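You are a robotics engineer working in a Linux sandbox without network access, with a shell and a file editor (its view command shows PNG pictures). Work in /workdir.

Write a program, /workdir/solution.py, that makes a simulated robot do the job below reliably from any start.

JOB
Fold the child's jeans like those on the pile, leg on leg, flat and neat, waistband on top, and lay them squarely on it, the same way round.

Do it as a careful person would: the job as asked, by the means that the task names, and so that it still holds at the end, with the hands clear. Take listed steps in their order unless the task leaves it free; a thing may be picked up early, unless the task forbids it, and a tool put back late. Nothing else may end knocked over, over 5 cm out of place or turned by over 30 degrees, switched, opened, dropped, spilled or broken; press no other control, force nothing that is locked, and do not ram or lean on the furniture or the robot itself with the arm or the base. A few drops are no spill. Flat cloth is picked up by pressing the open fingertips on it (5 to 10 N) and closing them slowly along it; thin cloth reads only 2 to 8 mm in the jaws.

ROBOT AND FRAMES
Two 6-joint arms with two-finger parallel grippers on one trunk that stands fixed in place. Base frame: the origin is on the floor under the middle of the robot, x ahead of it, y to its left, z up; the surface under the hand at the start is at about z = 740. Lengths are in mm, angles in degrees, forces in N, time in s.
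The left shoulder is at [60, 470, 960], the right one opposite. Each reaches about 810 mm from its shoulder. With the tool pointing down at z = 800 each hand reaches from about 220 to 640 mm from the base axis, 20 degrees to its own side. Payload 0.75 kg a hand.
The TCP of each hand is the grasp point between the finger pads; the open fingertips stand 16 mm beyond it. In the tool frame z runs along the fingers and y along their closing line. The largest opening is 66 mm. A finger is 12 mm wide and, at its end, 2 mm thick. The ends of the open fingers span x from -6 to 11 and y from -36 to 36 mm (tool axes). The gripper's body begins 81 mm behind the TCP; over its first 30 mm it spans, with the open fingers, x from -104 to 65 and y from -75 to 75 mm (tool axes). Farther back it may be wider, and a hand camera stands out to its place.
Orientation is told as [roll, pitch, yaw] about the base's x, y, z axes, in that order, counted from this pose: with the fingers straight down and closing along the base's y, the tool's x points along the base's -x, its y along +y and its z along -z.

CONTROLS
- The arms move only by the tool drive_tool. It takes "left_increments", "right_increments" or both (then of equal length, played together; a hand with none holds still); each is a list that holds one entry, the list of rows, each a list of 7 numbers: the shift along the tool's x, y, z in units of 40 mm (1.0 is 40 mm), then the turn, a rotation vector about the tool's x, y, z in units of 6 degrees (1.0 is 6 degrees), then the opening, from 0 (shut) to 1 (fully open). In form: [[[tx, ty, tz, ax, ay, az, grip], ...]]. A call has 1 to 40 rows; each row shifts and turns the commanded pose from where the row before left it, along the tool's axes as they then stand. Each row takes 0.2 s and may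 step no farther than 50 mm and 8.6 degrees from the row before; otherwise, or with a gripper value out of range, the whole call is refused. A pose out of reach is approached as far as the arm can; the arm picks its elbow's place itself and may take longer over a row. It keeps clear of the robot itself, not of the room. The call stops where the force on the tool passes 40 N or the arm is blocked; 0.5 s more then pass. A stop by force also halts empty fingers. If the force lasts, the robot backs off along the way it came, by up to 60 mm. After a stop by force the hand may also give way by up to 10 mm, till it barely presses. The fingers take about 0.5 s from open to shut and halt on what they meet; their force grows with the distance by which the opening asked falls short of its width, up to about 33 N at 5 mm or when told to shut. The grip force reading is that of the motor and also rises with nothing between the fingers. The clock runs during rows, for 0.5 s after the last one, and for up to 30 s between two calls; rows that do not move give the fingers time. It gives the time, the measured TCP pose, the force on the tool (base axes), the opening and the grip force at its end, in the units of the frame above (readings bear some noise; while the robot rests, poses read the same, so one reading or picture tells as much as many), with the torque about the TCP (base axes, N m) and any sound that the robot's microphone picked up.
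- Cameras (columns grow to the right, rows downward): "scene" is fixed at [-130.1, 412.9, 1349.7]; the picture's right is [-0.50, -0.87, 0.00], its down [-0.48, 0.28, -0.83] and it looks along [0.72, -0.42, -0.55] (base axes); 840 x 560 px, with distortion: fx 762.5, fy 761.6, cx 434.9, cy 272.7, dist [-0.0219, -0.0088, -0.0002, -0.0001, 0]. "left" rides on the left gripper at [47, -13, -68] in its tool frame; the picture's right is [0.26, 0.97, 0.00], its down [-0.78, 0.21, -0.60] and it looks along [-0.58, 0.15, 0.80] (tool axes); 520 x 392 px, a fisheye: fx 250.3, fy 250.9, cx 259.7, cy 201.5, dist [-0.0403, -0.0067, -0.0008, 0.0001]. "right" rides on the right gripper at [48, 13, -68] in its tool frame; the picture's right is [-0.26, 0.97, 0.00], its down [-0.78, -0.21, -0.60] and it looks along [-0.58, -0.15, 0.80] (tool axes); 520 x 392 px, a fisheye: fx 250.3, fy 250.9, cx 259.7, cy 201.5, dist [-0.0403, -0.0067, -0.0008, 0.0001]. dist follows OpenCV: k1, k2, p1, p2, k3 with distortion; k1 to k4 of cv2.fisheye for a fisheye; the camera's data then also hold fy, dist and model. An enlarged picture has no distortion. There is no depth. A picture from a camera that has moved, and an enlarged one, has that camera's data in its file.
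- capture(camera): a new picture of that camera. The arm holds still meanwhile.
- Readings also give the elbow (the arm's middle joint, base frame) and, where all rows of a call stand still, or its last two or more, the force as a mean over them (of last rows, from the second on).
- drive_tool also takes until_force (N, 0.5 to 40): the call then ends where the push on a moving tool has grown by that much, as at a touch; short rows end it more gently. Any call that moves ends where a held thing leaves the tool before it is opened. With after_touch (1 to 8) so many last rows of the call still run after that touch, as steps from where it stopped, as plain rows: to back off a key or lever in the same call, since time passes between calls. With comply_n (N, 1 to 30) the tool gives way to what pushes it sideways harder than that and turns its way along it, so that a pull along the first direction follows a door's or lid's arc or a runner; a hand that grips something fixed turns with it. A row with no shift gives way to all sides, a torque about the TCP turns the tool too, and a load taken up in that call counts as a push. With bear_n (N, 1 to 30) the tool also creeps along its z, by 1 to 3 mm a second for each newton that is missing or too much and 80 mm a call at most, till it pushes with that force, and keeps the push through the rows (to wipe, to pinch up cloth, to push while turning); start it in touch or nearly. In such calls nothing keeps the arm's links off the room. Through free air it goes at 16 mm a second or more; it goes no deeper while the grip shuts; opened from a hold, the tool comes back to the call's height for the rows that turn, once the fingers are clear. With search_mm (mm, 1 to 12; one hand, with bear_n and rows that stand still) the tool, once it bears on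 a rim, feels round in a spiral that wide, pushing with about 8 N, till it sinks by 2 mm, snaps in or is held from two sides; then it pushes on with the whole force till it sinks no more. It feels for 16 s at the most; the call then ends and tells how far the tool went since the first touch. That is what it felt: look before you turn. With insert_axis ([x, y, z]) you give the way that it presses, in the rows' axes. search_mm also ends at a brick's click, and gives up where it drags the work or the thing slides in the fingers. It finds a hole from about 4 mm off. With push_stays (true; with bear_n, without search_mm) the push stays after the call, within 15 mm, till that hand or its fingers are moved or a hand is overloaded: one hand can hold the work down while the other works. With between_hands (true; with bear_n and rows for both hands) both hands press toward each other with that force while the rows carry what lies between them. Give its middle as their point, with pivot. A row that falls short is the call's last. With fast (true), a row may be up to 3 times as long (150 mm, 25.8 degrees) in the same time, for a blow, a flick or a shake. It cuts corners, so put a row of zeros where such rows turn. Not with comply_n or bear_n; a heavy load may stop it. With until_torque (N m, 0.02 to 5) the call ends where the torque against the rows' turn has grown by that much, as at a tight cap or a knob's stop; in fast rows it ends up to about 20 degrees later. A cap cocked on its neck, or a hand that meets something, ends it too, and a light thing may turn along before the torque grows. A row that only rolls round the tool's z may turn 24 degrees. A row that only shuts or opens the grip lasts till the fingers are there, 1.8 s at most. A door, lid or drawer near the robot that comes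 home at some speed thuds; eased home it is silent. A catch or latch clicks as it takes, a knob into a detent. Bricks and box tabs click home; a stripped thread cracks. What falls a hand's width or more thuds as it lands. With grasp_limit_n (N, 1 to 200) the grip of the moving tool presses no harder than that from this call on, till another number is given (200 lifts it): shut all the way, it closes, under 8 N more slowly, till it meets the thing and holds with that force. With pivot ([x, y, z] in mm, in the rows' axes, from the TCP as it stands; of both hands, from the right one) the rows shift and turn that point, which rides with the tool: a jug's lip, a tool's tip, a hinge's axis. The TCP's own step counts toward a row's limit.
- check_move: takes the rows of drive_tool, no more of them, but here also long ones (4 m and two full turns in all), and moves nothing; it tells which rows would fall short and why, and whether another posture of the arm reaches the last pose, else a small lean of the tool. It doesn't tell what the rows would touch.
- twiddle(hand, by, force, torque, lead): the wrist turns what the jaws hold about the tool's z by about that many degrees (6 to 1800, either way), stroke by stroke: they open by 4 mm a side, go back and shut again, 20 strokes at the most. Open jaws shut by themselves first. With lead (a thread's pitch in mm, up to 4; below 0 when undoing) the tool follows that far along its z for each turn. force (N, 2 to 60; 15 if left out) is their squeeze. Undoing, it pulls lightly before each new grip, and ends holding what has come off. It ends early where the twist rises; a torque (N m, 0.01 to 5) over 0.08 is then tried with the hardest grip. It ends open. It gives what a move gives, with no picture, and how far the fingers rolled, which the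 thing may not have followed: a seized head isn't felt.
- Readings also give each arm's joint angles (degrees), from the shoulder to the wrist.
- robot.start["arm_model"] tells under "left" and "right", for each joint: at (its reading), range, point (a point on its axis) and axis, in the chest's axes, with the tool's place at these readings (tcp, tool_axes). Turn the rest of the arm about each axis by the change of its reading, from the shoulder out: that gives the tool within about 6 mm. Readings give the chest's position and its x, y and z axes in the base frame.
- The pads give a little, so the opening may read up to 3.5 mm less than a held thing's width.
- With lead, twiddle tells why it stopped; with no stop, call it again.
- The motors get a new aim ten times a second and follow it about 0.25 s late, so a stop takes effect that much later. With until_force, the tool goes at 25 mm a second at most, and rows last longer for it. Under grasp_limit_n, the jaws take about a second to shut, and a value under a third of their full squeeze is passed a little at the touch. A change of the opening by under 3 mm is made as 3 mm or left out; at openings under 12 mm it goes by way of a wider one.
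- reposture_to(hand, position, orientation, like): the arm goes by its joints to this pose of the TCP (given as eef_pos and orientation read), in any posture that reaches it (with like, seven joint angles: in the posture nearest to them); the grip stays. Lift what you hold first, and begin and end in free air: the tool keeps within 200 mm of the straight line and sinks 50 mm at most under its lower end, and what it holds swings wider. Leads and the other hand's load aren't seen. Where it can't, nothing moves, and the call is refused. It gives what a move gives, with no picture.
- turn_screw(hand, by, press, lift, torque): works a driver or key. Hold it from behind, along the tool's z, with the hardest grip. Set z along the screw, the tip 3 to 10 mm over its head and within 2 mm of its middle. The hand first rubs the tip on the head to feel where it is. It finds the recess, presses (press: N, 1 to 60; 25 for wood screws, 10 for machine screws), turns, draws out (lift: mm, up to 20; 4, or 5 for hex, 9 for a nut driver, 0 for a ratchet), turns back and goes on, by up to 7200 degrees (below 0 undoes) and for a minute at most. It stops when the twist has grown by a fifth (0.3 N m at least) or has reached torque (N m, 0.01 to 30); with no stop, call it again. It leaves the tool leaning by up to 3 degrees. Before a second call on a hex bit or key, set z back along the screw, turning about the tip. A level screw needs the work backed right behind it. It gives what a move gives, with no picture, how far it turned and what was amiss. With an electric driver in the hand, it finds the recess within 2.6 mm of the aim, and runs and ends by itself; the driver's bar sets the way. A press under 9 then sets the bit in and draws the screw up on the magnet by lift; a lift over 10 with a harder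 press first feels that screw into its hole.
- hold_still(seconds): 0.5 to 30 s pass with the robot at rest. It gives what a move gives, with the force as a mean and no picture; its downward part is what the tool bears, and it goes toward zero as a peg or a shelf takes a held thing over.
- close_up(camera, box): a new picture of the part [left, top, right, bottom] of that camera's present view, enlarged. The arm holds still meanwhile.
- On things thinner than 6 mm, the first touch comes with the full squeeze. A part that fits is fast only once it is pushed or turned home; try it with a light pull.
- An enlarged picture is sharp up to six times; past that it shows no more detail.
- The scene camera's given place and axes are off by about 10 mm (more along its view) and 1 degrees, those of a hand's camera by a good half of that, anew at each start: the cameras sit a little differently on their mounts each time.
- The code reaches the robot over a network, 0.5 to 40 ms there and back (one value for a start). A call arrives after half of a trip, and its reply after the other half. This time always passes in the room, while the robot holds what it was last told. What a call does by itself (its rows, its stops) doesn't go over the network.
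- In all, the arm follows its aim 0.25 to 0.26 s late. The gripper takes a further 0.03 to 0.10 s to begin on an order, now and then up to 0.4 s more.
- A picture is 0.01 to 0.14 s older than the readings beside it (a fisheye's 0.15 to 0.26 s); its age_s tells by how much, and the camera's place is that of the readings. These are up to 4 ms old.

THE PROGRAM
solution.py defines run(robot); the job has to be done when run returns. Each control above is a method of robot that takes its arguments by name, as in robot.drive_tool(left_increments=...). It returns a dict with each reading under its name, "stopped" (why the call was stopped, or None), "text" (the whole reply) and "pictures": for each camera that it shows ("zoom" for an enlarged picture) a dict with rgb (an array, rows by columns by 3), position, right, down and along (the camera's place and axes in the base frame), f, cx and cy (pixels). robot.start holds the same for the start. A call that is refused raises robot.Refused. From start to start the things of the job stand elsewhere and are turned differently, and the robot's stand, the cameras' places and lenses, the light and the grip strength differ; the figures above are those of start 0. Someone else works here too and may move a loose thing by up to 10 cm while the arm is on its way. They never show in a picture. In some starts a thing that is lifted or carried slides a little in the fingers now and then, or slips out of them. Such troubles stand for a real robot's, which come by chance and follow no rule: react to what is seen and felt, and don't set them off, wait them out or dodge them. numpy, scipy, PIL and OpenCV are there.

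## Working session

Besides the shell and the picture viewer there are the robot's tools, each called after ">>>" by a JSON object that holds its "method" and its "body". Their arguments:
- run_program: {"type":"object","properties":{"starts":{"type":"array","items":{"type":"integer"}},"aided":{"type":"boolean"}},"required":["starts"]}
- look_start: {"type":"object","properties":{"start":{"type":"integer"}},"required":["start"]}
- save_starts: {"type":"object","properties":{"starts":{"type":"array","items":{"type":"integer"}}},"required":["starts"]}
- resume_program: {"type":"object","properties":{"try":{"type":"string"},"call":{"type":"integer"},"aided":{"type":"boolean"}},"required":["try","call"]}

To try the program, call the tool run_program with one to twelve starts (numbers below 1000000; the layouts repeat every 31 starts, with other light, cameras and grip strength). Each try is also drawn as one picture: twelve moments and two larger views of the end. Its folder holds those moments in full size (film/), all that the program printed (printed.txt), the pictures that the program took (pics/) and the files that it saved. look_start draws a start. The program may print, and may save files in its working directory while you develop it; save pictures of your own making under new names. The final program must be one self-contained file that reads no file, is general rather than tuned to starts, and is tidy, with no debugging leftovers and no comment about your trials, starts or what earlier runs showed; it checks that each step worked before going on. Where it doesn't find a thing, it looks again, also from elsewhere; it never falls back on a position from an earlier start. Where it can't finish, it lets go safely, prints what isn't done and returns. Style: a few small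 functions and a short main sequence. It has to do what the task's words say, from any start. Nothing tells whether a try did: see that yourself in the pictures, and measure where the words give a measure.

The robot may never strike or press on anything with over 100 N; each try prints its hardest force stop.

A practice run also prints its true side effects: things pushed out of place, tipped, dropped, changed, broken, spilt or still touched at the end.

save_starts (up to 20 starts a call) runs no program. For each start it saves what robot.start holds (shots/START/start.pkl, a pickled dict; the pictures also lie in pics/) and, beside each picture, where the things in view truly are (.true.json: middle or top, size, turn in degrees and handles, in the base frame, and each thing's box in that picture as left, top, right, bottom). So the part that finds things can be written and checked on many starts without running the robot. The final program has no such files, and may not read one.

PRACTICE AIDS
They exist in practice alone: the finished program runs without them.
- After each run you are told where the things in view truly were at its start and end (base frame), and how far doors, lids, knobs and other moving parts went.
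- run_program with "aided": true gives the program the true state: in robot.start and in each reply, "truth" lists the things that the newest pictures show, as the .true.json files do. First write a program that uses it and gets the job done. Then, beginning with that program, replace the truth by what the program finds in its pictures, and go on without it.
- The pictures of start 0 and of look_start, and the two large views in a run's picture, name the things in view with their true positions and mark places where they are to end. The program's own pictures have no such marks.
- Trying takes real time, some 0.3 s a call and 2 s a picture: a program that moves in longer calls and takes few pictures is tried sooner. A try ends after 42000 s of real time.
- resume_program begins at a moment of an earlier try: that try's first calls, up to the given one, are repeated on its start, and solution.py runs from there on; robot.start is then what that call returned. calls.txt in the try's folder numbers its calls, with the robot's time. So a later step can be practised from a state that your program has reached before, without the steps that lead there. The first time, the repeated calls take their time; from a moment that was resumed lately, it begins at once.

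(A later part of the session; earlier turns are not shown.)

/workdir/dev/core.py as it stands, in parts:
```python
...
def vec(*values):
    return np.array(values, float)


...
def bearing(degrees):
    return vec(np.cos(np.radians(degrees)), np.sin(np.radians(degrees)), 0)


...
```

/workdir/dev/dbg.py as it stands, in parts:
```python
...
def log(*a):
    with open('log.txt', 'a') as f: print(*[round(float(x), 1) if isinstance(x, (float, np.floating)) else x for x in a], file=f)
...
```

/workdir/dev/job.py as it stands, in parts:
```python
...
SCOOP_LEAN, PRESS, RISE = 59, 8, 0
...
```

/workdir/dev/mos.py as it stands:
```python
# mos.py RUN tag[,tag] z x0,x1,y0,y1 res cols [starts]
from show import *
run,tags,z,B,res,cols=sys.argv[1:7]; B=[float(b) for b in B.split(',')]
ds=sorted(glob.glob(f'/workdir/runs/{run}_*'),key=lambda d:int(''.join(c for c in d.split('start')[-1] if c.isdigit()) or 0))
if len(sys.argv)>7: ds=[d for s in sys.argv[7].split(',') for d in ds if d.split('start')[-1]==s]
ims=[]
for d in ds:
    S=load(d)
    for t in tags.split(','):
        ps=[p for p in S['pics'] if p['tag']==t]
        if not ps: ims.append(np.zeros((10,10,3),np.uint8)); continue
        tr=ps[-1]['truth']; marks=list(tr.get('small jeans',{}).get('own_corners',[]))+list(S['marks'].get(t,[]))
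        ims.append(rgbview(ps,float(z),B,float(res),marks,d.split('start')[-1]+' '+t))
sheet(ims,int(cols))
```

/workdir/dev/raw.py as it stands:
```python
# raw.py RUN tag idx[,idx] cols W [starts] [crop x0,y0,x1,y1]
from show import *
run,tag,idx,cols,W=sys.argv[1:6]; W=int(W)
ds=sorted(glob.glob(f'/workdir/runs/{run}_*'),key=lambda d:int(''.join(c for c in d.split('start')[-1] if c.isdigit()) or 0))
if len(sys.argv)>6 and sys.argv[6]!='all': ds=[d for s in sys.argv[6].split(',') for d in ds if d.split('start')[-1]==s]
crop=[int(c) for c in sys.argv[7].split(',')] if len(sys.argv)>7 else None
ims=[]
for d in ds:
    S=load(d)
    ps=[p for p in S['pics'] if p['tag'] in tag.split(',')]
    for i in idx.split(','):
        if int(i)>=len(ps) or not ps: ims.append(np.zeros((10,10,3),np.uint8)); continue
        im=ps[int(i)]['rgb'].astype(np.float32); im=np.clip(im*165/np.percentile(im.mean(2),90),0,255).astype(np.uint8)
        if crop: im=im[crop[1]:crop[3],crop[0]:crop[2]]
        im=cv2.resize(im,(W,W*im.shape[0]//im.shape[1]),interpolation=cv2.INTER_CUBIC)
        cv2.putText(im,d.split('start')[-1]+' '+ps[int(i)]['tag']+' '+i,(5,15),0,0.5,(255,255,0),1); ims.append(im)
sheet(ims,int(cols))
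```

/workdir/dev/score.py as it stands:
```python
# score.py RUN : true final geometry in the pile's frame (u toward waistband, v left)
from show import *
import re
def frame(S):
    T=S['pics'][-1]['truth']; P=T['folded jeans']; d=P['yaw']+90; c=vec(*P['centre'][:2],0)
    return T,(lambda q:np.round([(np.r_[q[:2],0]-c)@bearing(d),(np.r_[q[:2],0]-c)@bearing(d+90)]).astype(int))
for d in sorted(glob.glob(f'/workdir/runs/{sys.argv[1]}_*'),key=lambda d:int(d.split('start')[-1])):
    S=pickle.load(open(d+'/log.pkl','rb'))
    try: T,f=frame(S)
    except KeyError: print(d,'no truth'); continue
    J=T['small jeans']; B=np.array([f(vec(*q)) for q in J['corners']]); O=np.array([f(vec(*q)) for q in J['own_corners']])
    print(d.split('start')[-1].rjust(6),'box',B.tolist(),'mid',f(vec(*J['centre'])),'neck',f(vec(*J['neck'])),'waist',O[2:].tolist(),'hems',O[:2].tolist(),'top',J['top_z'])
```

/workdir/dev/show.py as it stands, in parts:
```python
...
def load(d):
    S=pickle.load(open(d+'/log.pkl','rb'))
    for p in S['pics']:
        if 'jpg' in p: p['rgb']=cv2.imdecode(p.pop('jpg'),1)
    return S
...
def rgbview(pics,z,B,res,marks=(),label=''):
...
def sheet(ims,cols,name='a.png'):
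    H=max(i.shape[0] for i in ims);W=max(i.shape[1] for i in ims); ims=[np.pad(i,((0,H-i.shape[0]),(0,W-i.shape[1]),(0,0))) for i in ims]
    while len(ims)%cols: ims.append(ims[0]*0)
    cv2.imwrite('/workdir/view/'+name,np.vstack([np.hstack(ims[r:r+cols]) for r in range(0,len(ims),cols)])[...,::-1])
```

>>> {"method": "run_program", "body": {"starts": [14,9,11,15,26,13,21,1,27,4,3,7], "aided": true}}

```text
start 14: the program ran to its end; ended at 139 s after 122 calls; force stops 0; side effects: none; picture: runs/021_start14/film.png
truly, at the start (base frame, mm): small jeans middle [505.0, 129.0, 744.0], its own corners (two of the hem, then the upper outer ends) [[341.0, -203.0, 749.0], [715.0, -176.0, 749.0], [609.0, 462.0, 748.0], [358.0, 443.0, 751.0]], the middle of its top edge [482.0, 453.0, 742.0], 100% lying open
truly, at the end (base frame, mm): small jeans middle [501.0, -414.0, 806.0], its own corners (two of the hem, then the upper outer ends) [[444.0, -467.0, 823.0], [438.0, -457.0, 807.0], [599.0, -466.0, 822.0], [576.0, -476.0, 836.0]], the middle of its top edge [629.0, -375.0, 818.0], 24% lying open; folded jeans middle [496.0, -405.0, 779.0], turned -118.0 degrees; folded jeans middle [489.0, -410.0, 753.0], turned -120.0 degrees

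start 9: the program ran to its end; ended at 96 s after 91 calls; force stops 0; side effects: none; picture: runs/021_start9/film.png
truly, at the start (base frame, mm): small jeans middle [418.0, 76.0, 745.0], its own corners (two of the hem, then the upper outer ends) [[245.0, -251.0, 749.0], [618.0, -236.0, 749.0], [532.0, 404.0, 748.0], [282.0, 394.0, 751.0]], the middle of its top edge [405.0, 400.0, 742.0], 100% lying open; pitcher middle [753.0, 510.0, 825.0], turned -99.0 degrees; folded jeans middle [400.0, -358.0, 779.0], turned -110.0 degrees; folded jeans middle [394.0, -365.0, 753.0], turned -112.0 degrees
truly, at the end (base frame, mm): small jeans middle [324.0, 244.0, 748.0], its own corners (two of the hem, then the upper outer ends) [[271.0, -80.0, 748.0], [284.0, -67.0, 762.0], [279.0, 557.0, 775.0], [279.0, 567.0, 749.0]], the middle of its top edge [394.0, 575.0, 753.0], 51% lying open; folded jeans middle [400.0, -358.0, 779.0], turned -110.0 degrees; pitcher middle [753.0, 510.0, 825.0], turned -99.0 degrees; folded jeans middle [394.0, -365.0, 753.0], turned -112.0 degrees
Trouble: the jeans aren't where I saw them
Trouble: there is no room for the hand at the end of the jeans
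Trouble: there is no room for the hand at the end of the jeans
Not done: the jeans aren't folded and on the pile

start 11: the program ran to its end; ended at 143 s after 123 calls; force stops 0; side effects: none; picture: runs/021_start11/film.png
truly, at the start (base frame, mm): small jeans middle [516.0, 76.0, 744.0], its own corners (two of the hem, then the upper outer ends) [[307.0, -230.0, 749.0], [681.0, -255.0, 749.0], [665.0, 391.0, 748.0], [414.0, 408.0, 751.0]], the middle of its top edge [538.0, 400.0, 742.0], 100% lying open
truly, at the end (base frame, mm): small jeans middle [471.0, -394.0, 806.0], its own corners (two of the hem, then the upper outer ends) [[442.0, -466.0, 825.0], [434.0, -456.0, 807.0], [577.0, -403.0, 823.0], [569.0, -412.0, 837.0]], the middle of its top edge [570.0, -296.0, 814.0], 24% lying open; folded jeans middle [465.0, -392.0, 779.0], turned -92.0 degrees; folded jeans middle [462.0, -397.0, 753.0], turned -94.0 degrees

start 15: the program ran to its end; ended at 141 s after 121 calls; force stops 0; side effects: none; picture: runs/021_start15/film.png
truly, at the start (base frame, mm): small jeans middle [555.0, 94.0, 744.0], its own corners (two of the hem, then the upper outer ends) [[332.0, -202.0, 749.0], [705.0, -245.0, 749.0], [718.0, 402.0, 748.0], [468.0, 430.0, 751.0]], the middle of its top edge [591.0, 417.0, 742.0], 100% lying open
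truly, at the end (base frame, mm): small jeans middle [576.0, -366.0, 806.0], its own corners (two of the hem, then the upper outer ends) [[529.0, -434.0, 811.0], [521.0, -413.0, 803.0], [689.0, -396.0, 828.0], [678.0, -398.0, 844.0]], the middle of its top edge [697.0, -286.0, 810.0], 24% lying open; folded jeans middle [557.0, -367.0, 779.0], turned -100.0 degrees; folded jeans middle [553.0, -376.0, 753.0], turned -102.0 degrees; soap bar middle [862.0, -510.0, 754.0], turned -88.0 degrees
Not done: the jeans stand 30 mm over the pile's edge

start 26: the program ran to its end; ended at 98 s after 92 calls; force stops 3, the hardest at 42 N; side effects: none; picture: runs/021_start26/film.png
truly, at the start (base frame, mm): small jeans middle [371.0, 66.0, 745.0], its own corners (two of the hem, then the upper outer ends) [[186.0, -254.0, 749.0], [556.0, -254.0, 750.0], [498.0, 390.0, 748.0], [247.0, 389.0, 751.0]], the middle of its top edge [370.0, 391.0, 742.0], 100% lying open; pitcher middle [703.0, 510.0, 825.0], turned -99.0 degrees; folded jeans middle [378.0, -348.0, 780.0], turned -74.0 degrees; folded jeans middle [371.0, -357.0, 753.0], turned -77.0 degrees
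truly, at the end (base frame, mm): small jeans middle [269.0, 67.0, 748.0], its own corners (two of the hem, then the upper outer ends) [[187.0, -253.0, 748.0], [198.0, -237.0, 765.0], [260.0, 384.0, 772.0], [249.0, 390.0, 749.0]], the middle of its top edge [371.0, 390.0, 749.0], 52% lying open; pitcher middle [703.0, 510.0, 825.0], turned -99.0 degrees; folded jeans middle [375.0, -345.0, 779.0], turned -73.0 degrees; folded jeans middle [371.0, -357.0, 753.0], turned -77.0 degrees
solution.py:704: RuntimeWarning: invalid value encountered in arccos
  note(hand, "held", u, v, "slant", slants[hand], "lean", np.degrees(np.arccos(-axes[2, 2])))  # dev
Trouble: a move was stopped (stopped in row 4 (left hand): the force on the tool passed its limit at 42 N (the readings are from after the stop); the commanded pose is now the measured one)
Trouble: a move was stopped (stopped in row 5 (left hand): the force on the tool passed its limit at 40 N (the readings are from after the stop); the commanded pose is now the measured one)
Trouble: a move was stopped (stopped in row 4 (left hand): the force on the tool passed its limit at 40 N (the readings are from after the stop); the commanded pose is now the measured one)
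Not done: the jeans aren't folded and on the pile

start 13: the program ran to its end; ended at 143 s after 123 calls; force stops 0; side effects: none; picture: runs/021_start13/film.png
truly, at the start (base frame, mm): small jeans middle [499.0, 120.0, 744.0], its own corners (two of the hem, then the upper outer ends) [[321.0, -205.0, 749.0], [697.0, -193.0, 749.0], [616.0, 448.0, 748.0], [365.0, 440.0, 751.0]], the middle of its top edge [489.0, 445.0, 742.0], 100% lying open
truly, at the end (base frame, mm): small jeans middle [598.0, -377.0, 806.0], its own corners (two of the hem, then the upper outer ends) [[582.0, -456.0, 816.0], [579.0, -443.0, 802.0], [708.0, -369.0, 824.0], [703.0, -399.0, 838.0]], the middle of its top edge [697.0, -285.0, 824.0], 25% lying open; folded jeans middle [577.0, -377.0, 779.0], turned -84.0 degrees; folded jeans middle [569.0, -382.0, 753.0], turned -86.0 degrees; soap bar middle [862.0, -510.0, 754.0], turned -88.0 degrees
Not done: the jeans stand 28 mm over the pile's edge

start 21: the program ran to its end; ended at 145 s after 125 calls; force stops 0; side effects: none; picture: runs/021_start21/film.png
truly, at the start (base frame, mm): small jeans middle [406.0, 180.0, 744.0], its own corners (two of the hem, then the upper outer ends) [[226.0, -144.0, 749.0], [601.0, -135.0, 749.0], [526.0, 507.0, 748.0], [275.0, 501.0, 751.0]], the middle of its top edge [399.0, 505.0, 742.0], 100% lying open; folded jeans middle [365.0, -355.0, 779.0], turned -83.0 degrees; folded jeans middle [356.0, -360.0, 753.0], turned -86.0 degrees; pitcher middle [703.0, 560.0, 825.0], turned -99.0 degrees
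truly, at the end (base frame, mm): small jeans middle [376.0, -361.0, 806.0], its own corners (two of the hem, then the upper outer ends) [[351.0, -432.0, 821.0], [345.0, -428.0, 805.0], [483.0, -354.0, 823.0], [469.0, -382.0, 831.0]], the middle of its top edge [460.0, -271.0, 822.0], 24% lying open; folded jeans middle [365.0, -355.0, 779.0], turned -83.0 degrees; folded jeans middle [356.0, -360.0, 753.0], turned -86.0 degrees; soap bar middle [712.0, -460.0, 754.0], turned -88.0 degrees

start 1: the program ran to its end; ended at 137 s after 122 calls; force stops 0; side effects: none; picture: runs/021_start1/film.png
truly, at the start (base frame, mm): small jeans middle [474.0, 106.0, 744.0], its own corners (two of the hem, then the upper outer ends) [[275.0, -206.0, 749.0], [650.0, -220.0, 749.0], [613.0, 426.0, 748.0], [362.0, 434.0, 751.0]], the middle of its top edge [486.0, 431.0, 742.0], 100% lying open; folded jeans middle [611.0, -384.0, 779.0], turned -115.0 degrees
truly, at the end (base frame, mm): small jeans middle [631.0, -389.0, 806.0], its own corners (two of the hem, then the upper outer ends) [[574.0, -446.0, 821.0], [573.0, -432.0, 802.0], [728.0, -450.0, 826.0], [709.0, -456.0, 837.0]], the middle of its top edge [765.0, -356.0, 816.0], 24% lying open; folded jeans middle [611.0, -384.0, 779.0], turned -115.0 degrees; folded jeans middle [605.0, -389.0, 753.0], turned -118.0 degrees; soap bar middle [862.0, -510.0, 754.0], turned -88.0 degrees

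start 27: the program ran to its end; ended at 146 s after 122 calls; force stops 0; side effects: none; picture: runs/021_start27/film.png
truly, at the start (base frame, mm): small jeans middle [404.0, 141.0, 744.0], its own corners (two of the hem, then the upper outer ends) [[184.0, -157.0, 749.0], [558.0, -196.0, 749.0], [564.0, 451.0, 748.0], [314.0, 476.0, 751.0]], the middle of its top edge [437.0, 464.0, 742.0], 100% lying open
truly, at the end (base frame, mm): small jeans middle [376.0, -401.0, 806.0], its own corners (two of the hem, then the upper outer ends) [[380.0, -494.0, 815.0], [362.0, -487.0, 799.0], [486.0, -391.0, 827.0], [473.0, -398.0, 838.0]], the middle of its top edge [454.0, -290.0, 815.0], 25% lying open; folded jeans middle [372.0, -398.0, 779.0], turned -80.0 degrees; folded jeans middle [364.0, -405.0, 753.0], turned -83.0 degrees

start 4: the program ran to its end; ended at 99 s after 96 calls; force stops 0; side effects: none; picture: runs/021_start4/film.png
truly, at the start (base frame, mm): small jeans middle [447.0, 169.0, 744.0], its own corners (two of the hem, then the upper outer ends) [[230.0, -132.0, 749.0], [604.0, -166.0, 749.0], [603.0, 480.0, 748.0], [353.0, 503.0, 751.0]], the middle of its top edge [477.0, 493.0, 742.0], 100% lying open; folded jeans middle [432.0, -312.0, 779.0], turned -63.0 degrees; folded jeans middle [427.0, -321.0, 753.0], turned -66.0 degrees
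truly, at the end (base frame, mm): small jeans middle [447.0, 169.0, 744.0], its own corners (two of the hem, then the upper outer ends) [[230.0, -132.0, 749.0], [604.0, -166.0, 749.0], [603.0, 480.0, 748.0], [353.0, 503.0, 751.0]], the middle of its top edge [477.0, 493.0, 742.0], 100% lying open; folded jeans middle [432.0, -312.0, 779.0], turned -63.0 degrees; folded jeans middle [427.0, -321.0, 753.0], turned -66.0 degrees
Trouble: I see no pile
Trouble: I see no pile
Trouble: I see no pile
Trouble: I see no pile
Not done: the jeans aren't folded and on the pile

start 3: the program ran to its end; ended at 103 s after 97 calls; force stops 3, the hardest at 40 N; side effects: none; picture: runs/021_start3/film.png
truly, at the start (base frame, mm): small jeans middle [441.0, 149.0, 744.0], its own corners (two of the hem, then the upper outer ends) [[307.0, -196.0, 749.0], [677.0, -137.0, 749.0], [516.0, 490.0, 748.0], [268.0, 449.0, 751.0]], the middle of its top edge [390.0, 470.0, 742.0], 100% lying open; folded jeans middle [396.0, -327.0, 779.0], turned -87.0 degrees; folded jeans middle [389.0, -330.0, 753.0], turned -89.0 degrees
truly, at the end (base frame, mm): small jeans middle [339.0, 132.0, 747.0], its own corners (two of the hem, then the upper outer ends) [[304.0, -196.0, 748.0], [308.0, -181.0, 762.0], [278.0, 445.0, 770.0], [275.0, 450.0, 747.0]], the middle of its top edge [392.0, 466.0, 751.0], 51% lying open; folded jeans middle [396.0, -330.0, 779.0], turned -84.0 degrees; folded jeans middle [389.0, -330.0, 753.0], turned -89.0 degrees
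Trouble: a move was stopped (stopped in row 6 (left hand): the force on the tool passed its limit at 40 N (the readings are from after the stop); the commanded pose is now the measured one)
Trouble: a move was stopped (stopped in row 6 (left hand): the force on the tool passed its limit at 40 N (the readings are from after the stop); the commanded pose is now the measured one)
Trouble: a move was stopped (stopped in row 7 (left hand): the force on the tool passed its limit at 40 N (the readings are from after the stop); the commanded pose is now the measured one)
Not done: the jeans aren't folded and on the pile

start 7: the program ran to its end; ended at 102 s after 95 calls; force stops 3, the hardest at 40 N; side effects: none; picture: runs/021_start7/film.png
truly, at the start (base frame, mm): small jeans middle [413.0, 95.0, 744.0], its own corners (two of the hem, then the upper outer ends) [[283.0, -252.0, 749.0], [653.0, -188.0, 749.0], [484.0, 437.0, 748.0], [236.0, 393.0, 751.0]], the middle of its top edge [358.0, 416.0, 742.0], 100% lying open; pitcher middle [753.0, 510.0, 825.0], turned -99.0 degrees; folded jeans middle [403.0, -388.0, 779.0], turned -63.0 degrees
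truly, at the end (base frame, mm): small jeans middle [312.0, 79.0, 747.0], its own corners (two of the hem, then the upper outer ends) [[281.0, -250.0, 749.0], [293.0, -232.0, 760.0], [246.0, 390.0, 769.0], [241.0, 396.0, 748.0]], the middle of its top edge [361.0, 415.0, 751.0], 52% lying open; pitcher middle [753.0, 510.0, 825.0], turned -99.0 degrees; folded jeans middle [403.0, -388.0, 779.0], turned -63.0 degrees; folded jeans middle [399.0, -397.0, 753.0], turned -65.0 degrees
Trouble: a move was stopped (stopped in row 5 (left hand): the force on the tool passed its limit at 40 N (the readings are from after the stop); the commanded pose is now the measured one)
Trouble: a move was stopped (stopped in row 4 (left hand): the force on the tool passed its limit at 40 N (the readings are from after the stop); the commanded pose is now the measured one)
Trouble: a move was stopped (stopped in row 5 (left hand): the force on the tool passed its limit at 40 N (the readings are from after the stop); the commanded pose is now the measured one)
Not done: the jeans aren't folded and on the pile
```

```bash
cd /workdir
cd dev; python3 score.py 021; cd ..; for s in 9 4; do echo "--- $s"; grep -E "^  >|!!|^==" runs/021_start$s/log.txt | cut -c1-170 | head -40; done; for s in 26 3 7; do echo "--- $s"; sed -n '/== waist/,/== back off/p' runs/021_start$s/log.txt | grep -v truth | cut -c1-120 | head -11; done
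```

```text
     1 box [[130, 93], [-107, 81], [-106, -77], [132, -66]] mid [20  4] neck [128  90] waist [[134, -10], [119, -24]] hems [[-7, -72], [-14, -60]] top 844.0
     3 box [[32, 148], [80, 792], [-41, 789], [-77, 143]] mid [ -8 465] neck [ 80 792] waist [[-36, 783], [-41, 789]] hems [[-77, 143], [-72, 157]] top 770.0
     4 box [[512, 628], [300, 762], [-98, 252], [220, 52]] mid [232 422] neck [406 697] waist [[512, 628], [300, 762]] hems [[-98, 252], [220, 52]] top 759.0
     7 box [[57, 145], [327, 735], [212, 772], [-46, 178]] mid [131 457] neck [327 735] waist [[213, 764], [212, 772]] hems [[-46, 178], [-27, 189]] top 769.0
     9 box [[-325, 875], [-430, 828], [-216, 217], [-119, 263]] mid [-277  540] neck [-325  875] waist [[-427, 818], [-430, 828]] hems [[-216, 217], [-209, 234]] top 775.0
    11 box [[121, -73], [103, 100], [-127, 66], [-114, -92]] mid [ 6 -2] neck [102 100] waist [[112, -7], [105, -16]] hems [[-20, -75], [-29, -65]] top 843.0
    13 box [[132, -78], [133, 90], [-103, 81], [-106, -90]] mid [21 -2] neck [129  79] waist [[131, -6], [123, -35]] hems [[-3, -79], [-5, -66]] top 847.0
    14 box [[104, 94], [-126, 62], [-113, -95], [125, -74]] mid [ 9 -6] neck [103  89] waist [[120, -6], [104, -25]] hems [[-17, -79], [-27, -73]] top 844.0
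    15 box [[124, 104], [-114, 68], [-99, -87], [128, -67]] mid [19  4] neck [124 104] waist [[135, -6], [125, -10]] hems [[-16, -71], [-27, -52]] top 849.0
    21 box [[123, -84], [110, 81], [-119, 68], [-118, -90]] mid [10 -7] neck [105  72] waist [[117, -13], [100, -39]] hems [[-23, -75], [-29, -70]] top 839.0
    26 box [[214, 703], [94, 740], [-153, 143], [-49, 112]] mid [ 19 425] neck [211 704] waist [[103, 731], [94, 740]] hems [[-153, 143], [-138, 155]] top 772.0
    27 box [[118, -69], [102, 93], [-132, 74], [-119, -84]] mid [ 3 -4] neck [100  92] waist [[113, -13], [99, -18]] hems [[-9, -96], [-25, -86]] top 843.0
--- 9
== survey
  > misfit [ 4  6  4  6  4  5  5  9  7  8  8 11  4  5] {'left': array([-0.7, -0.4,  0.3,  2.4, -1.8,  2.6]), 'right': array([ 1. ,  0.2, -0.3, -3.5, -0.8,  1.6])}
== pile
  > SEEN pile origin [ 290.7 -312.6] dir -23.3 L 237.0 W 174.5 A 383.2
  > SEEN jeans origin [410.6 398.1] dir -87.7 L 644.9 W 364.9 A 1728.2
  > wall 648.0
== pinch1
  > edge miss -0.5 bare% 1.2
  > edge miss -0.5 bare% 1.4
== fold1
  > left held 85.6 128.6 slant 18 lean 0.0
  > right held 620.5 166.8 slant -45 lean 10.0
== strip
  > SEEN jeans origin [326.2 396.8] dir -89.3 L 648.6 W 172.0 A 857.7
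== waist
  > edge miss -3.5 bare% 1.0
  > left scooped 40.0 33.5 swerve 0.0 w 4.1
  > room -19.0 draw 184.0
== hem
  > edge miss -30.5 bare% 36.0
  > TROUBLE the jeans aren't where I saw them
== back off
  > SEEN jeans origin [317.3 584. ] dir -86.3 L 661.4 W 170.5 A 876.3
  > SEEN jeans origin [317.2 574.5] dir -86.4 L 649.9 W 167.4 A 860.4
== waist
  > TROUBLE there is no room for the hand at the end of the jeans
== back off
  > SEEN jeans origin [314.3 574.4] dir -85.9 L 650.6 W 169.6 A 863.4
== waist
  > TROUBLE there is no room for the hand at the end of the jeans
== back off
--- 4
== survey
  > misfit [ 5  6  5 14  4  6  7  8  6 10  9 10  5  7] {'left': array([-1.4, -0.1, -0.3,  6.3, -1. ,  1.2]), 'right': array([ 0.4, -0.3,  0.7, -2.3,  0.6,  3.2])}
  > TROUBLE I see no pile
== back off
== survey
  > misfit [ 5  6  4 17  4  5  7  8  6 11  9 10  6  9] {'left': array([-1.3,  0.2, -1.2,  6.4, -0.4,  1.4]), 'right': array([-0.1, -0.6,  0.8, -2.6,  0.7,  2.8])}
  > TROUBLE I see no pile
== back off
== survey
  > misfit [ 5  6  4 14  4  6  7  9  6 11  9 10  6  9] {'left': array([-1.3,  0.2, -1. ,  6.3, -0.6,  1.1]), 'right': array([ 0.1, -0.7,  1. , -2.5,  0.7,  3.1])}
  > TROUBLE I see no pile
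== back off
== survey
  > misfit [ 5  6  4 17  4  5  8  9  6 11  9 10  6  9] {'left': array([-1.3,  0.2, -1.2,  6.3, -0.5,  1.3]), 'right': array([-0.1, -0.6,  0.9, -2.6,  0.7,  2.8])}
  > TROUBLE I see no pile
== back off
--- 26
== waist
#48 t=54.5 l goal=[310, 395, 790] off=[2, -3, 5] ang=1 F=[-1, -1, 4] w=66.1
  > edge miss -5.5 bare% 0.7
#50 t=55.4 l goal=[309, 386, 779] off=[5, -1, 5] ang=1 F=[0, 0, 3] w=66.1
#51 t=56.1 l goal=[306, 384, 769] off=[6, 0, 6] ang=1 F=[1, 1, 2] w=66.1
#52 t=56.9 l goal=[306, 384, 763] off=[6, 0, 9] ang=1 F=[-2, 8, 19] w=64.4
#54 t=58.1 l goal=[306, 353, 766] off=[9, 28, 7] ang=2 F=[0, -2, 4] w=65.5
   !! stopped in row 4 (left hand): the force on the tool passed its limit at 42 N (the readings are from after the stop
  > TROUBLE a move was stopped (stopped in row 4 (left hand): the force on the tool passed its limit at 42 N (the readin
== back off
== waist
--- 3
== waist
#50 t=55.1 l goal=[328, 457, 790] off=[1, -4, 2] ang=0 F=[-3, -2, 3] w=65.9
  > edge miss 1.5 bare% 0.3
#52 t=55.9 l goal=[328, 456, 783] off=[1, -3, 2] ang=0 F=[-3, -2, 3] w=65.9
#53 t=56.6 l goal=[327, 456, 771] off=[1, -4, 4] ang=1 F=[-2, -1, 3] w=65.9
#54 t=57.5 l goal=[327, 456, 766] off=[2, -4, 4] ang=0 F=[-6, 0, 7] w=65.5
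#55 t=58.2 l goal=[327, 456, 762] off=[1, -3, 7] ang=1 F=[-8, 3, 16] w=64.5
#57 t=59.8 l goal=[333, 414, 765] off=[5, 28, 4] ang=2 F=[0, -4, 2] w=65.5
   !! stopped in row 6 (left hand): the force on the tool passed its limit at 40 N (the readings are from after the stop
  > TROUBLE a move was stopped (stopped in row 6 (left hand): the force on the tool passed its limit at 40 N (the readin
== back off
--- 7
== waist
#48 t=54.1 l goal=[298, 407, 790] off=[2, -2, 4] ang=1 F=[-4, -3, 4] w=65.5
  > edge miss -4.5 bare% 0.7
#50 t=55.1 l goal=[298, 399, 781] off=[6, 1, 4] ang=1 F=[-1, 0, 3] w=65.5
#51 t=56.0 l goal=[294, 396, 769] off=[8, 0, 4] ang=1 F=[2, 1, 3] w=65.5
#52 t=56.8 l goal=[294, 396, 764] off=[7, -1, 5] ang=1 F=[-1, 5, 10] w=65.2
#53 t=57.5 l goal=[294, 396, 762] off=[7, 0, 6] ang=1 F=[-3, 6, 16] w=64.4
#55 t=59.0 l goal=[299, 356, 765] off=[8, 31, 4] ang=2 F=[1, -3, 3] w=64.8
   !! stopped in row 5 (left hand): the force on the tool passed its limit at 40 N (the readings are from after the stop
  > TROUBLE a move was stopped (stopped in row 5 (left hand): the force on the tool passed its limit at 40 N (the readin
== back off
```

```bash
cd /workdir; for s in 14 9 11 15 13 21 1 27; do echo "--- $s"; grep -E "scooped|edge miss|room|release lean|over " runs/021_start$s/log.txt | sed 's/  > //; s/edge miss/em/; s/scooped/sc/' | tr '\n' '|' ; echo;  sed -n '/== waist/,/== fold2/p' runs/021_start$s/log.txt | grep -B3 scooped | grep "^#" | grep -v "w=[0-9]\.[0-9]$" | cut -c1-100; done
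```

```text
--- 14
em 2.5 bare% 0.9|em -1.5 bare% 0.7|em -2.5 bare% 1.6|left sc 36.3 23.6 swerve -26.0 w 4.2|room 94.0 draw 71.0|em 2.5 bare% 19.8|right sc 608.2 -27.1 swerve 0.0 w 3.4|em -6.5 bare% 0.6|right sc 185.1 -0.8 swerve 0.0 w 13.0|release lean 31.4|over 5.6|
#56 t=58.4 l goal=[415, 418, 767] off=[7, 7, 5] ang=1 F=[8, 13, 9] w=65.5
#67 t=70.2 r goal=[376, -96, 770] off=[0, 2, 5] ang=1 F=[-4, -3, 3] w=65.8
--- 9
em -0.5 bare% 1.2|em -0.5 bare% 1.4|em -3.5 bare% 1.0|left sc 40.0 33.5 swerve 0.0 w 4.1|room -19.0 draw 184.0|em -30.5 bare% 36.0|TROUBLE there is no room for the hand at the end of the jeans|TROUBLE there is no room for the hand at the end of the jeans|
#54 t=55.6 l goal=[355, 356, 767] off=[8, 1, 4] ang=1 F=[3, 2, 1] w=66.0
--- 11
em 2.5 bare% 0.0|em 0.5 bare% 4.7|em -5.5 bare% 2.6|left sc 41.8 30.9 swerve 0.0 w 4.2|room 61.5 draw 103.5|em 2.5 bare% 26.5|right sc 606.1 -31.6 swerve 0.0 w 3.5|em -4.5 bare% 0.0|right sc 181.9 0.5 swerve 0.0 w 12.5|release lean 31.3|over 4.0|
#56 t=58.9 l goal=[476, 359, 770] off=[6, 9, 3] ang=1 F=[4, 9, 4] w=65.6
#67 t=71.8 r goal=[361, -100, 767] off=[-1, 3, 7] ang=1 F=[-4, -4, 5] w=65.9
--- 15
em 0.5 bare% 0.4|em -1.5 bare% 1.1|em -5.5 bare% 2.4|left sc 40.9 28.3 swerve -0.0 w 4.5|room 48.8 draw 116.2|em -7.5 bare% 27.6|right sc 612.4 -28.9 swerve 0.0 w 3.2|em -16.5 bare% 0.2|right sc 183.6 2.6 swerve 0.0 w 12.2|release lean 5.7|over 29.7|
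#54 t=57.0 l goal=[524, 390, 764] off=[10, 17, 10] ang=2 F=[3, 15, 14] w=65.0
#66 t=70.9 r goal=[405, -53, 765] off=[5, 1, 9] ang=1 F=[-2, -5, 5] w=65.3
--- 13
em 1.5 bare% 0.3|em -2.5 bare% 0.8|em -4.5 bare% 2.1|left sc 43.5 25.8 swerve -10.0 w 4.4|room 100.5 draw 64.5|em 1.5 bare% 20.5|right sc 607.6 -33.8 swerve 0.0 w 3.3|em -12.5 bare% 0.3|right sc 190.3 1.8 swerve 0.0 w 12.6|release lean -1.9|over 27.8|
#57 t=59.8 l goal=[425, 401, 765] off=[10, 12, 8] ang=2 F=[5, 16, 12] w=65.1
#68 t=71.9 r goal=[364, -106, 764] off=[2, 1, 8] ang=1 F=[-3, -3, 3] w=65.9
--- 21
em 0.5 bare% 0.8|em -4.5 bare% 0.9|em 5.5 bare% 0.4|left sc 44.9 26.4 swerve -28.0 w 5.3|room 126.8 draw 38.2|em 6.5 bare% 13.5|right sc 596.7 -29.7 swerve 0.0 w 3.4|em -5.5 bare% 0.1|right sc 182.0 -4.1 swerve 0.0 w 12.6|release lean 45.0|over 7.7|
#56 t=59.3 l goal=[337, 468, 766] off=[8, 7, 3] ang=1 F=[8, 16, 9] w=65.5
#68 t=72.5 r goal=[272, -66, 765] off=[1, 2, 8] ang=1 F=[-3, -2, 3] w=66.1
--- 1
em -1.5 bare% 1.5|em -5.5 bare% 1.2|em -5.5 bare% 0.4|left sc 50.5 30.3 swerve -2.0 w 4.3|room inf draw 10|em 5.5 bare% 9.9|right sc 600.2 -32.1 swerve 0.0 w 3.3|em -11.5 bare% 0.1|right sc 185.6 0.7 swerve 0.0 w 12.4|release lean 1.8|over 25.0|
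#54 t=56.4 l goal=[424, 390, 768] off=[7, 7, 3] ang=2 F=[4, 11, 6] w=65.2
#66 t=69.0 r goal=[326, -155, 765] off=[0, 1, 8] ang=1 F=[-3, -2, 3] w=65.7
--- 27
em 1.5 bare% 0.7|em -2.5 bare% 1.9|em 1.5 bare% 1.2|left sc 43.4 28.5 swerve -32.0 w 5.6|room 142.5 draw 22.5|em 8.5 bare% 0.8|right sc 596.9 -29.9 swerve 20.0 w 3.4|em -3.5 bare% 0.1|right sc 177.6 2.6 swerve 0.0 w 13.0|release lean 45.0|over 6.9|
#54 t=59.8 l goal=[361, 437, 768] off=[9, 7, 4] ang=2 F=[11, 12, 10] w=65.4
#66 t=72.8 r goal=[242, -104, 766] off=[0, 2, 7] ang=1 F=[-2, -2, 2] w=65.8
```

```bash
cd /workdir/dev; python3 raw.py 021 hem,waist 3,7 8 235 14,11,15,13,21,1,27,9 130,10,400,280; cp ../view/a.png ../view/b.png;  python3 raw.py 021 fold2,fold3 0,1 8 235 14,11,15,13,21,1,27 130,10,400,280; python3 -c "
import cv2,numpy as np
a=cv2.imread('/workdir/view/b.png');b=cv2.imread('/workdir/view/a.png');cv2.imwrite('/workdir/view/a.png',np.vstack([a,b]))"
```

```text
(no output)
```

View /workdir/view/a.png

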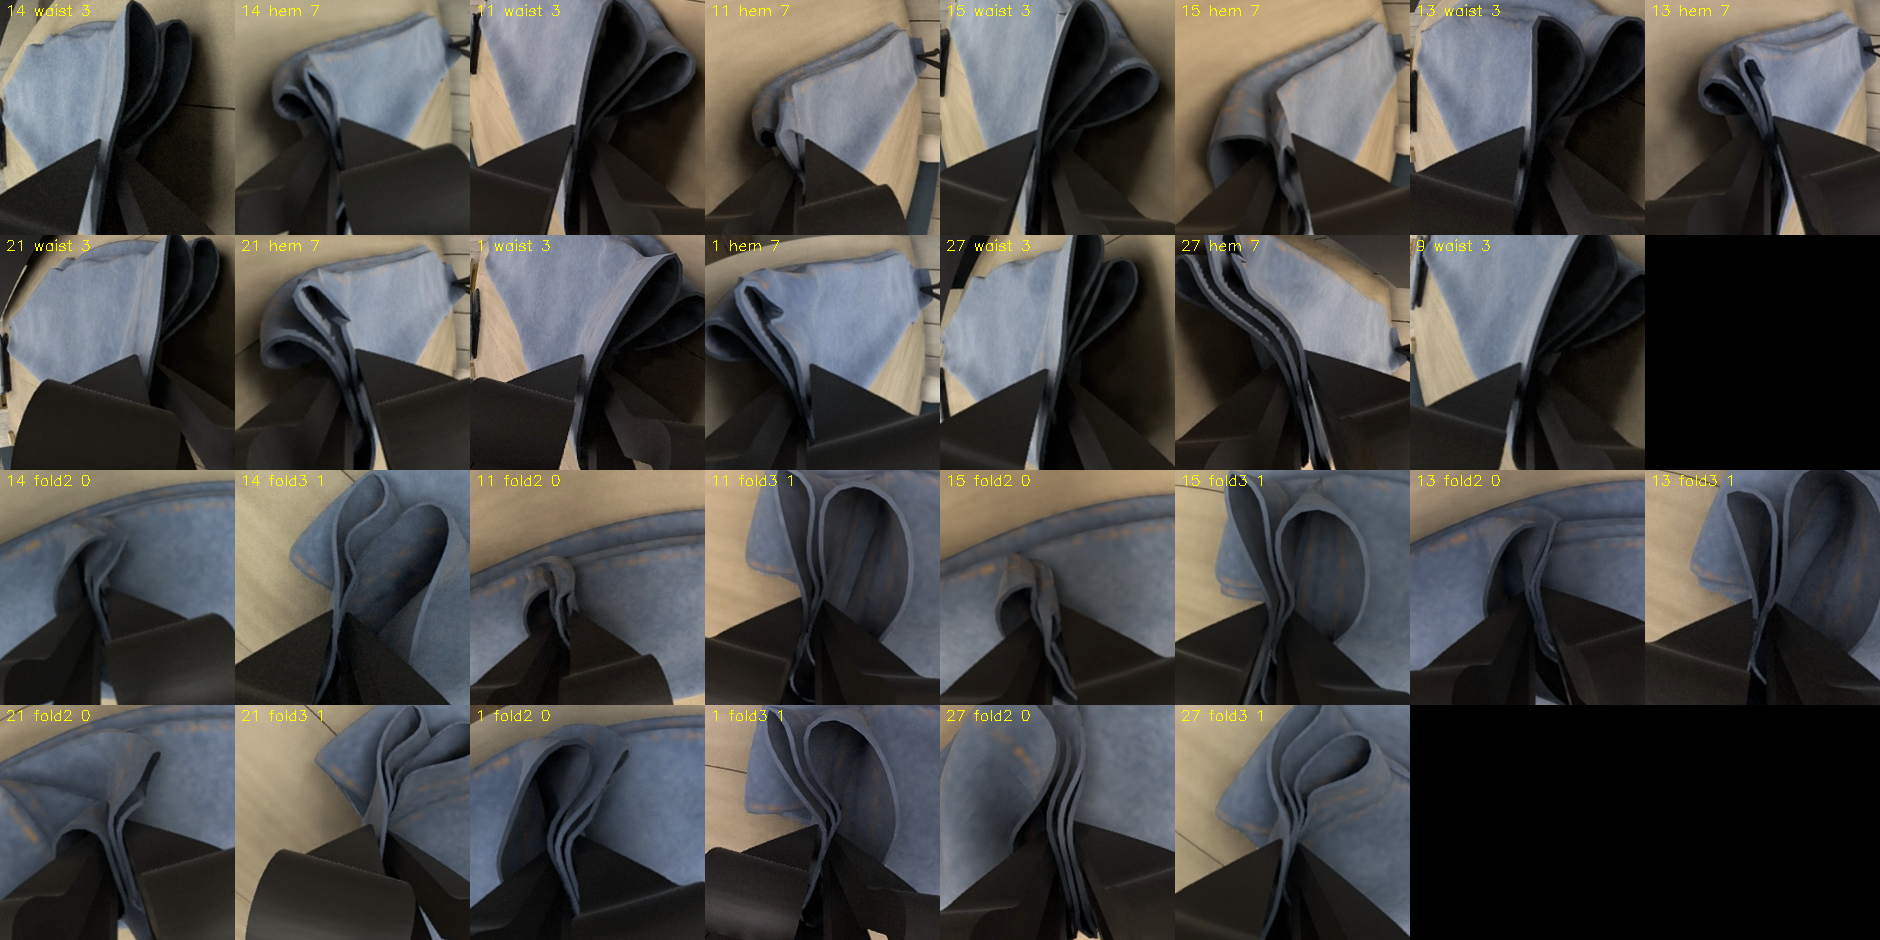

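```bash
cd /workdir/dev; python3 mos.py 021 doubled 760 290,520,-80,480 1.25 4 14,11,15,13,21,1,27; cp ../view/a.png ../view/b.png; python3 mos.py 021 packet 770 270,520,-100,250 0.8 4 14,11,15,13,21,1,27; python3 -c "
import cv2,numpy as np
a=cv2.imread('/workdir/view/b.png');b=cv2.imread('/workdir/view/a.png');W=max(a.shape[1],b.shape[1]);cv2.imwrite('/workdir/view/a.png',np.vstack([np.pad(i,((0,0),(0,W-i.shape[1]),(0,0))) for i in (a,b)]))"
```

```text
(no output)
```

View /workdir/view/a.png

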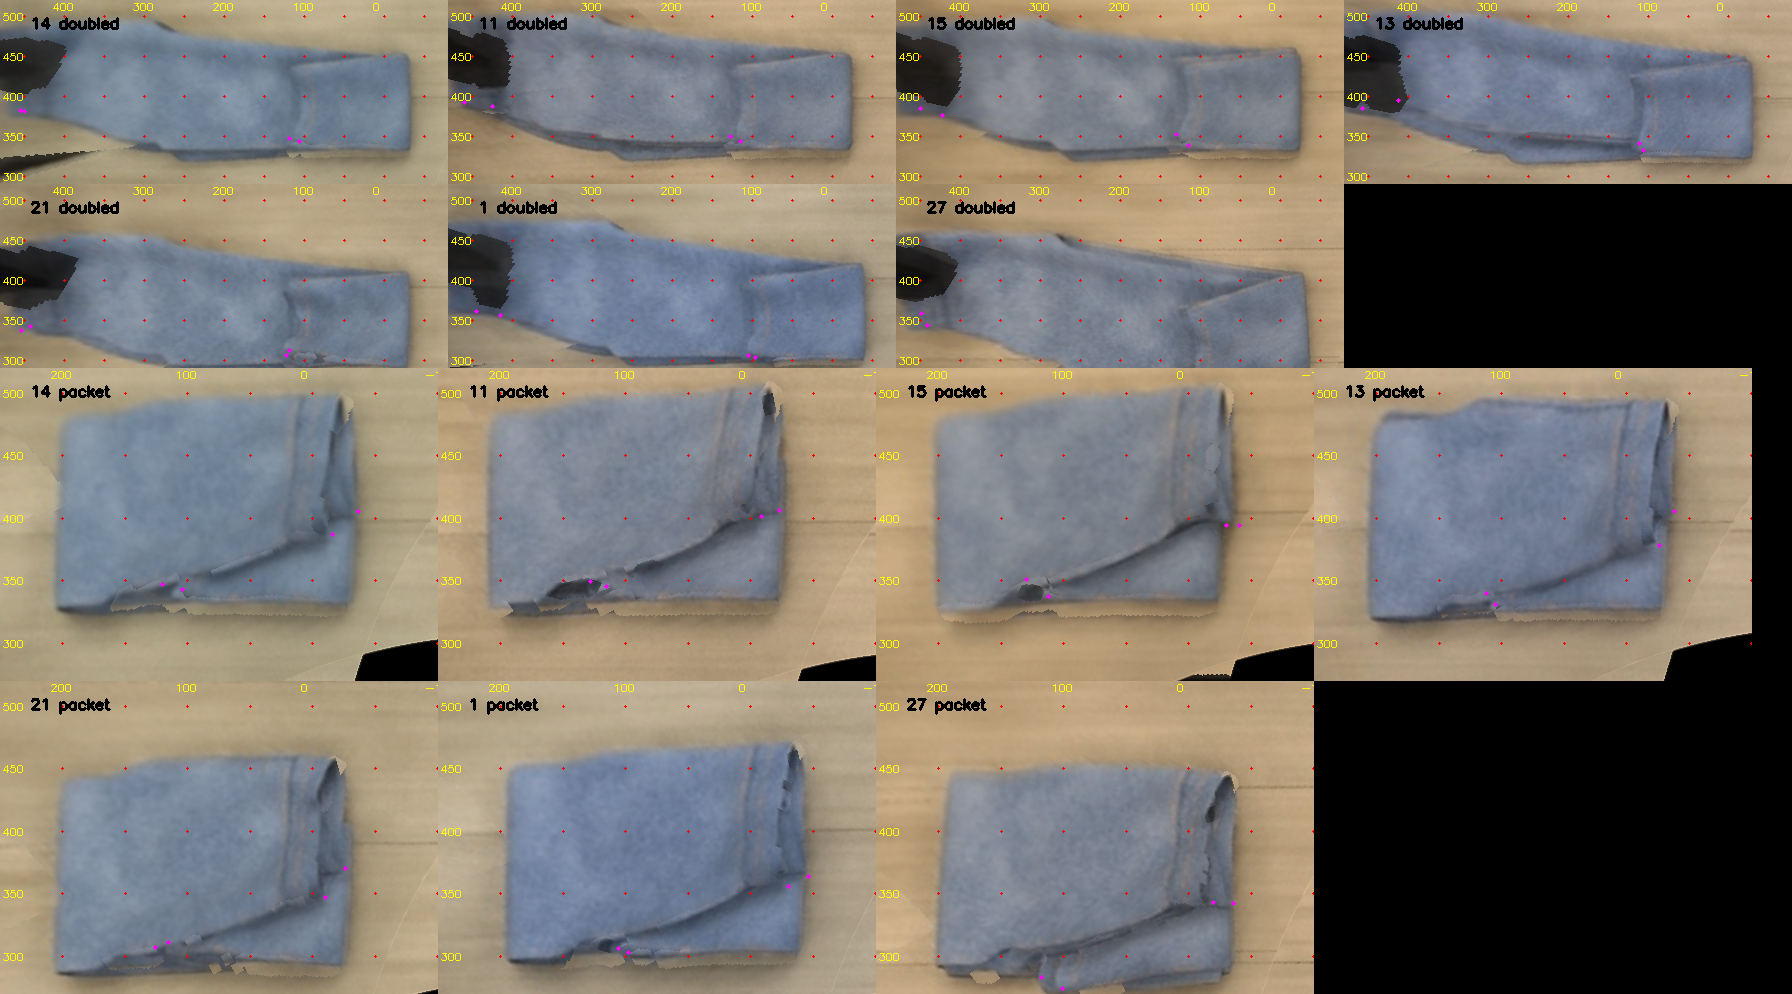

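```bash
cd /workdir/dev; cat > pe.py <<'E'
from show import *
for d in sorted([d for r in sys.argv[1].split(',') for d in glob.glob(f'/workdir/runs/{r}_*')],key=lambda d:int(d.split('start')[-1])):
    S=pickle.load(open(d+'/log.pkl','rb')); O=[o for n,t,o in S['seen'] if n=='pile']
    if not O: continue
    P=S['pics'][-1]['truth']['folded jeans']; a=P['yaw']+90; o=O[-1]; e=o['origin']+o['along']*o['length']/2-vec(*P['centre'][:2],0)
    print(d.split('start')[-1].rjust(4),np.round(P['centre'][:2]),round(a),'err u %.0f v %.0f dir %.1f L %.0f W %.0f'%(e@bearing(a),e@bearing(a+90),o['direction']-a,o['length'],o['width']))
E
python3 pe.py 020,021; python3 raw.py 021 survey 3 1 520 4; cp ../view/a.png ../view/b.png; python3 raw.py 021 hem 0 3 520 9,11,15; python3 -c "
import cv2,numpy as np
a=cv2.imread('/workdir/view/b.png');b=cv2.imread('/workdir/view/a.png');cv2.imwrite('/workdir/view/b.png',np.hstack([a,b]))"; python3 - <<'E'
import sys; sys.path.insert(0,'/workdir/dev')
from show import *
ims=[]
S=load('/workdir/runs/021_start4'); ims.append(rgbview([S['pics'][3]],792,[200,700,-550,50],1.25,(),'4'))
for s in (9,11,15):
    S=load(f'/workdir/runs/021_start{s}'); p=[p for p in S['pics'] if p['tag']=='hem'][0]; t=p['tip'][0]
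    ims.append(rgbview([p],744,[t[0]-250,t[0]+250,t[1]-150,t[1]+450],1.25,list(S['marks']['hem'])+list(p['truth']['small jeans']['own_corners']),str(s)))
sheet(ims,4); a=cv2.imread('/workdir/view/b.png');b=cv2.imread('/workdir/view/a.png'); a=cv2.resize(a,(b.shape[1],a.shape[0]*b.shape[1]//a.shape[1])); cv2.imwrite('/workdir/view/a.png',np.vstack([a,b]))
E
```

```text
   0 [ 424. -385.] 0 err u 1 v 3 dir 0.6 L 225 W 170
   1 [ 611. -384.] -25 err u -4 v 3 dir -0.1 L 231 W 174
   3 [ 396. -330.] 6 err u -3 v 2 dir -2.4 L 225 W 170
   7 [ 403. -388.] 27 err u -5 v 1 dir 0.7 L 225 W 170
   8 [ 351. -308.] 12 err u -12 v -11 dir -0.8 L 229 W 173
   9 [ 400. -358.] -20 err u 0 v -2 dir -3.3 L 237 W 175
  11 [ 465. -392.] -2 err u -7 v 2 dir 1.0 L 225 W 170
  12 [ 478. -403.] 22 err u -3 v 2 dir 0.5 L 227 W 173
  13 [ 577. -377.] 6 err u -9 v 0 dir 0.6 L 228 W 170
  14 [ 496. -405.] -28 err u -5 v 1 dir 1.4 L 228 W 171
  15 [ 557. -367.] -10 err u -2 v 5 dir 0.8 L 231 W 172
  20 [ 458. -351.] 12 err u -3 v 3 dir 0.4 L 227 W 172
  21 [ 365. -355.] 7 err u -4 v 0 dir 0.4 L 226 W 172
  26 [ 375. -345.] 17 err u 3 v -1 dir 0.6 L 228 W 174
  27 [ 372. -398.] 10 err u -2 v 2 dir 0.9 L 226 W 171
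```

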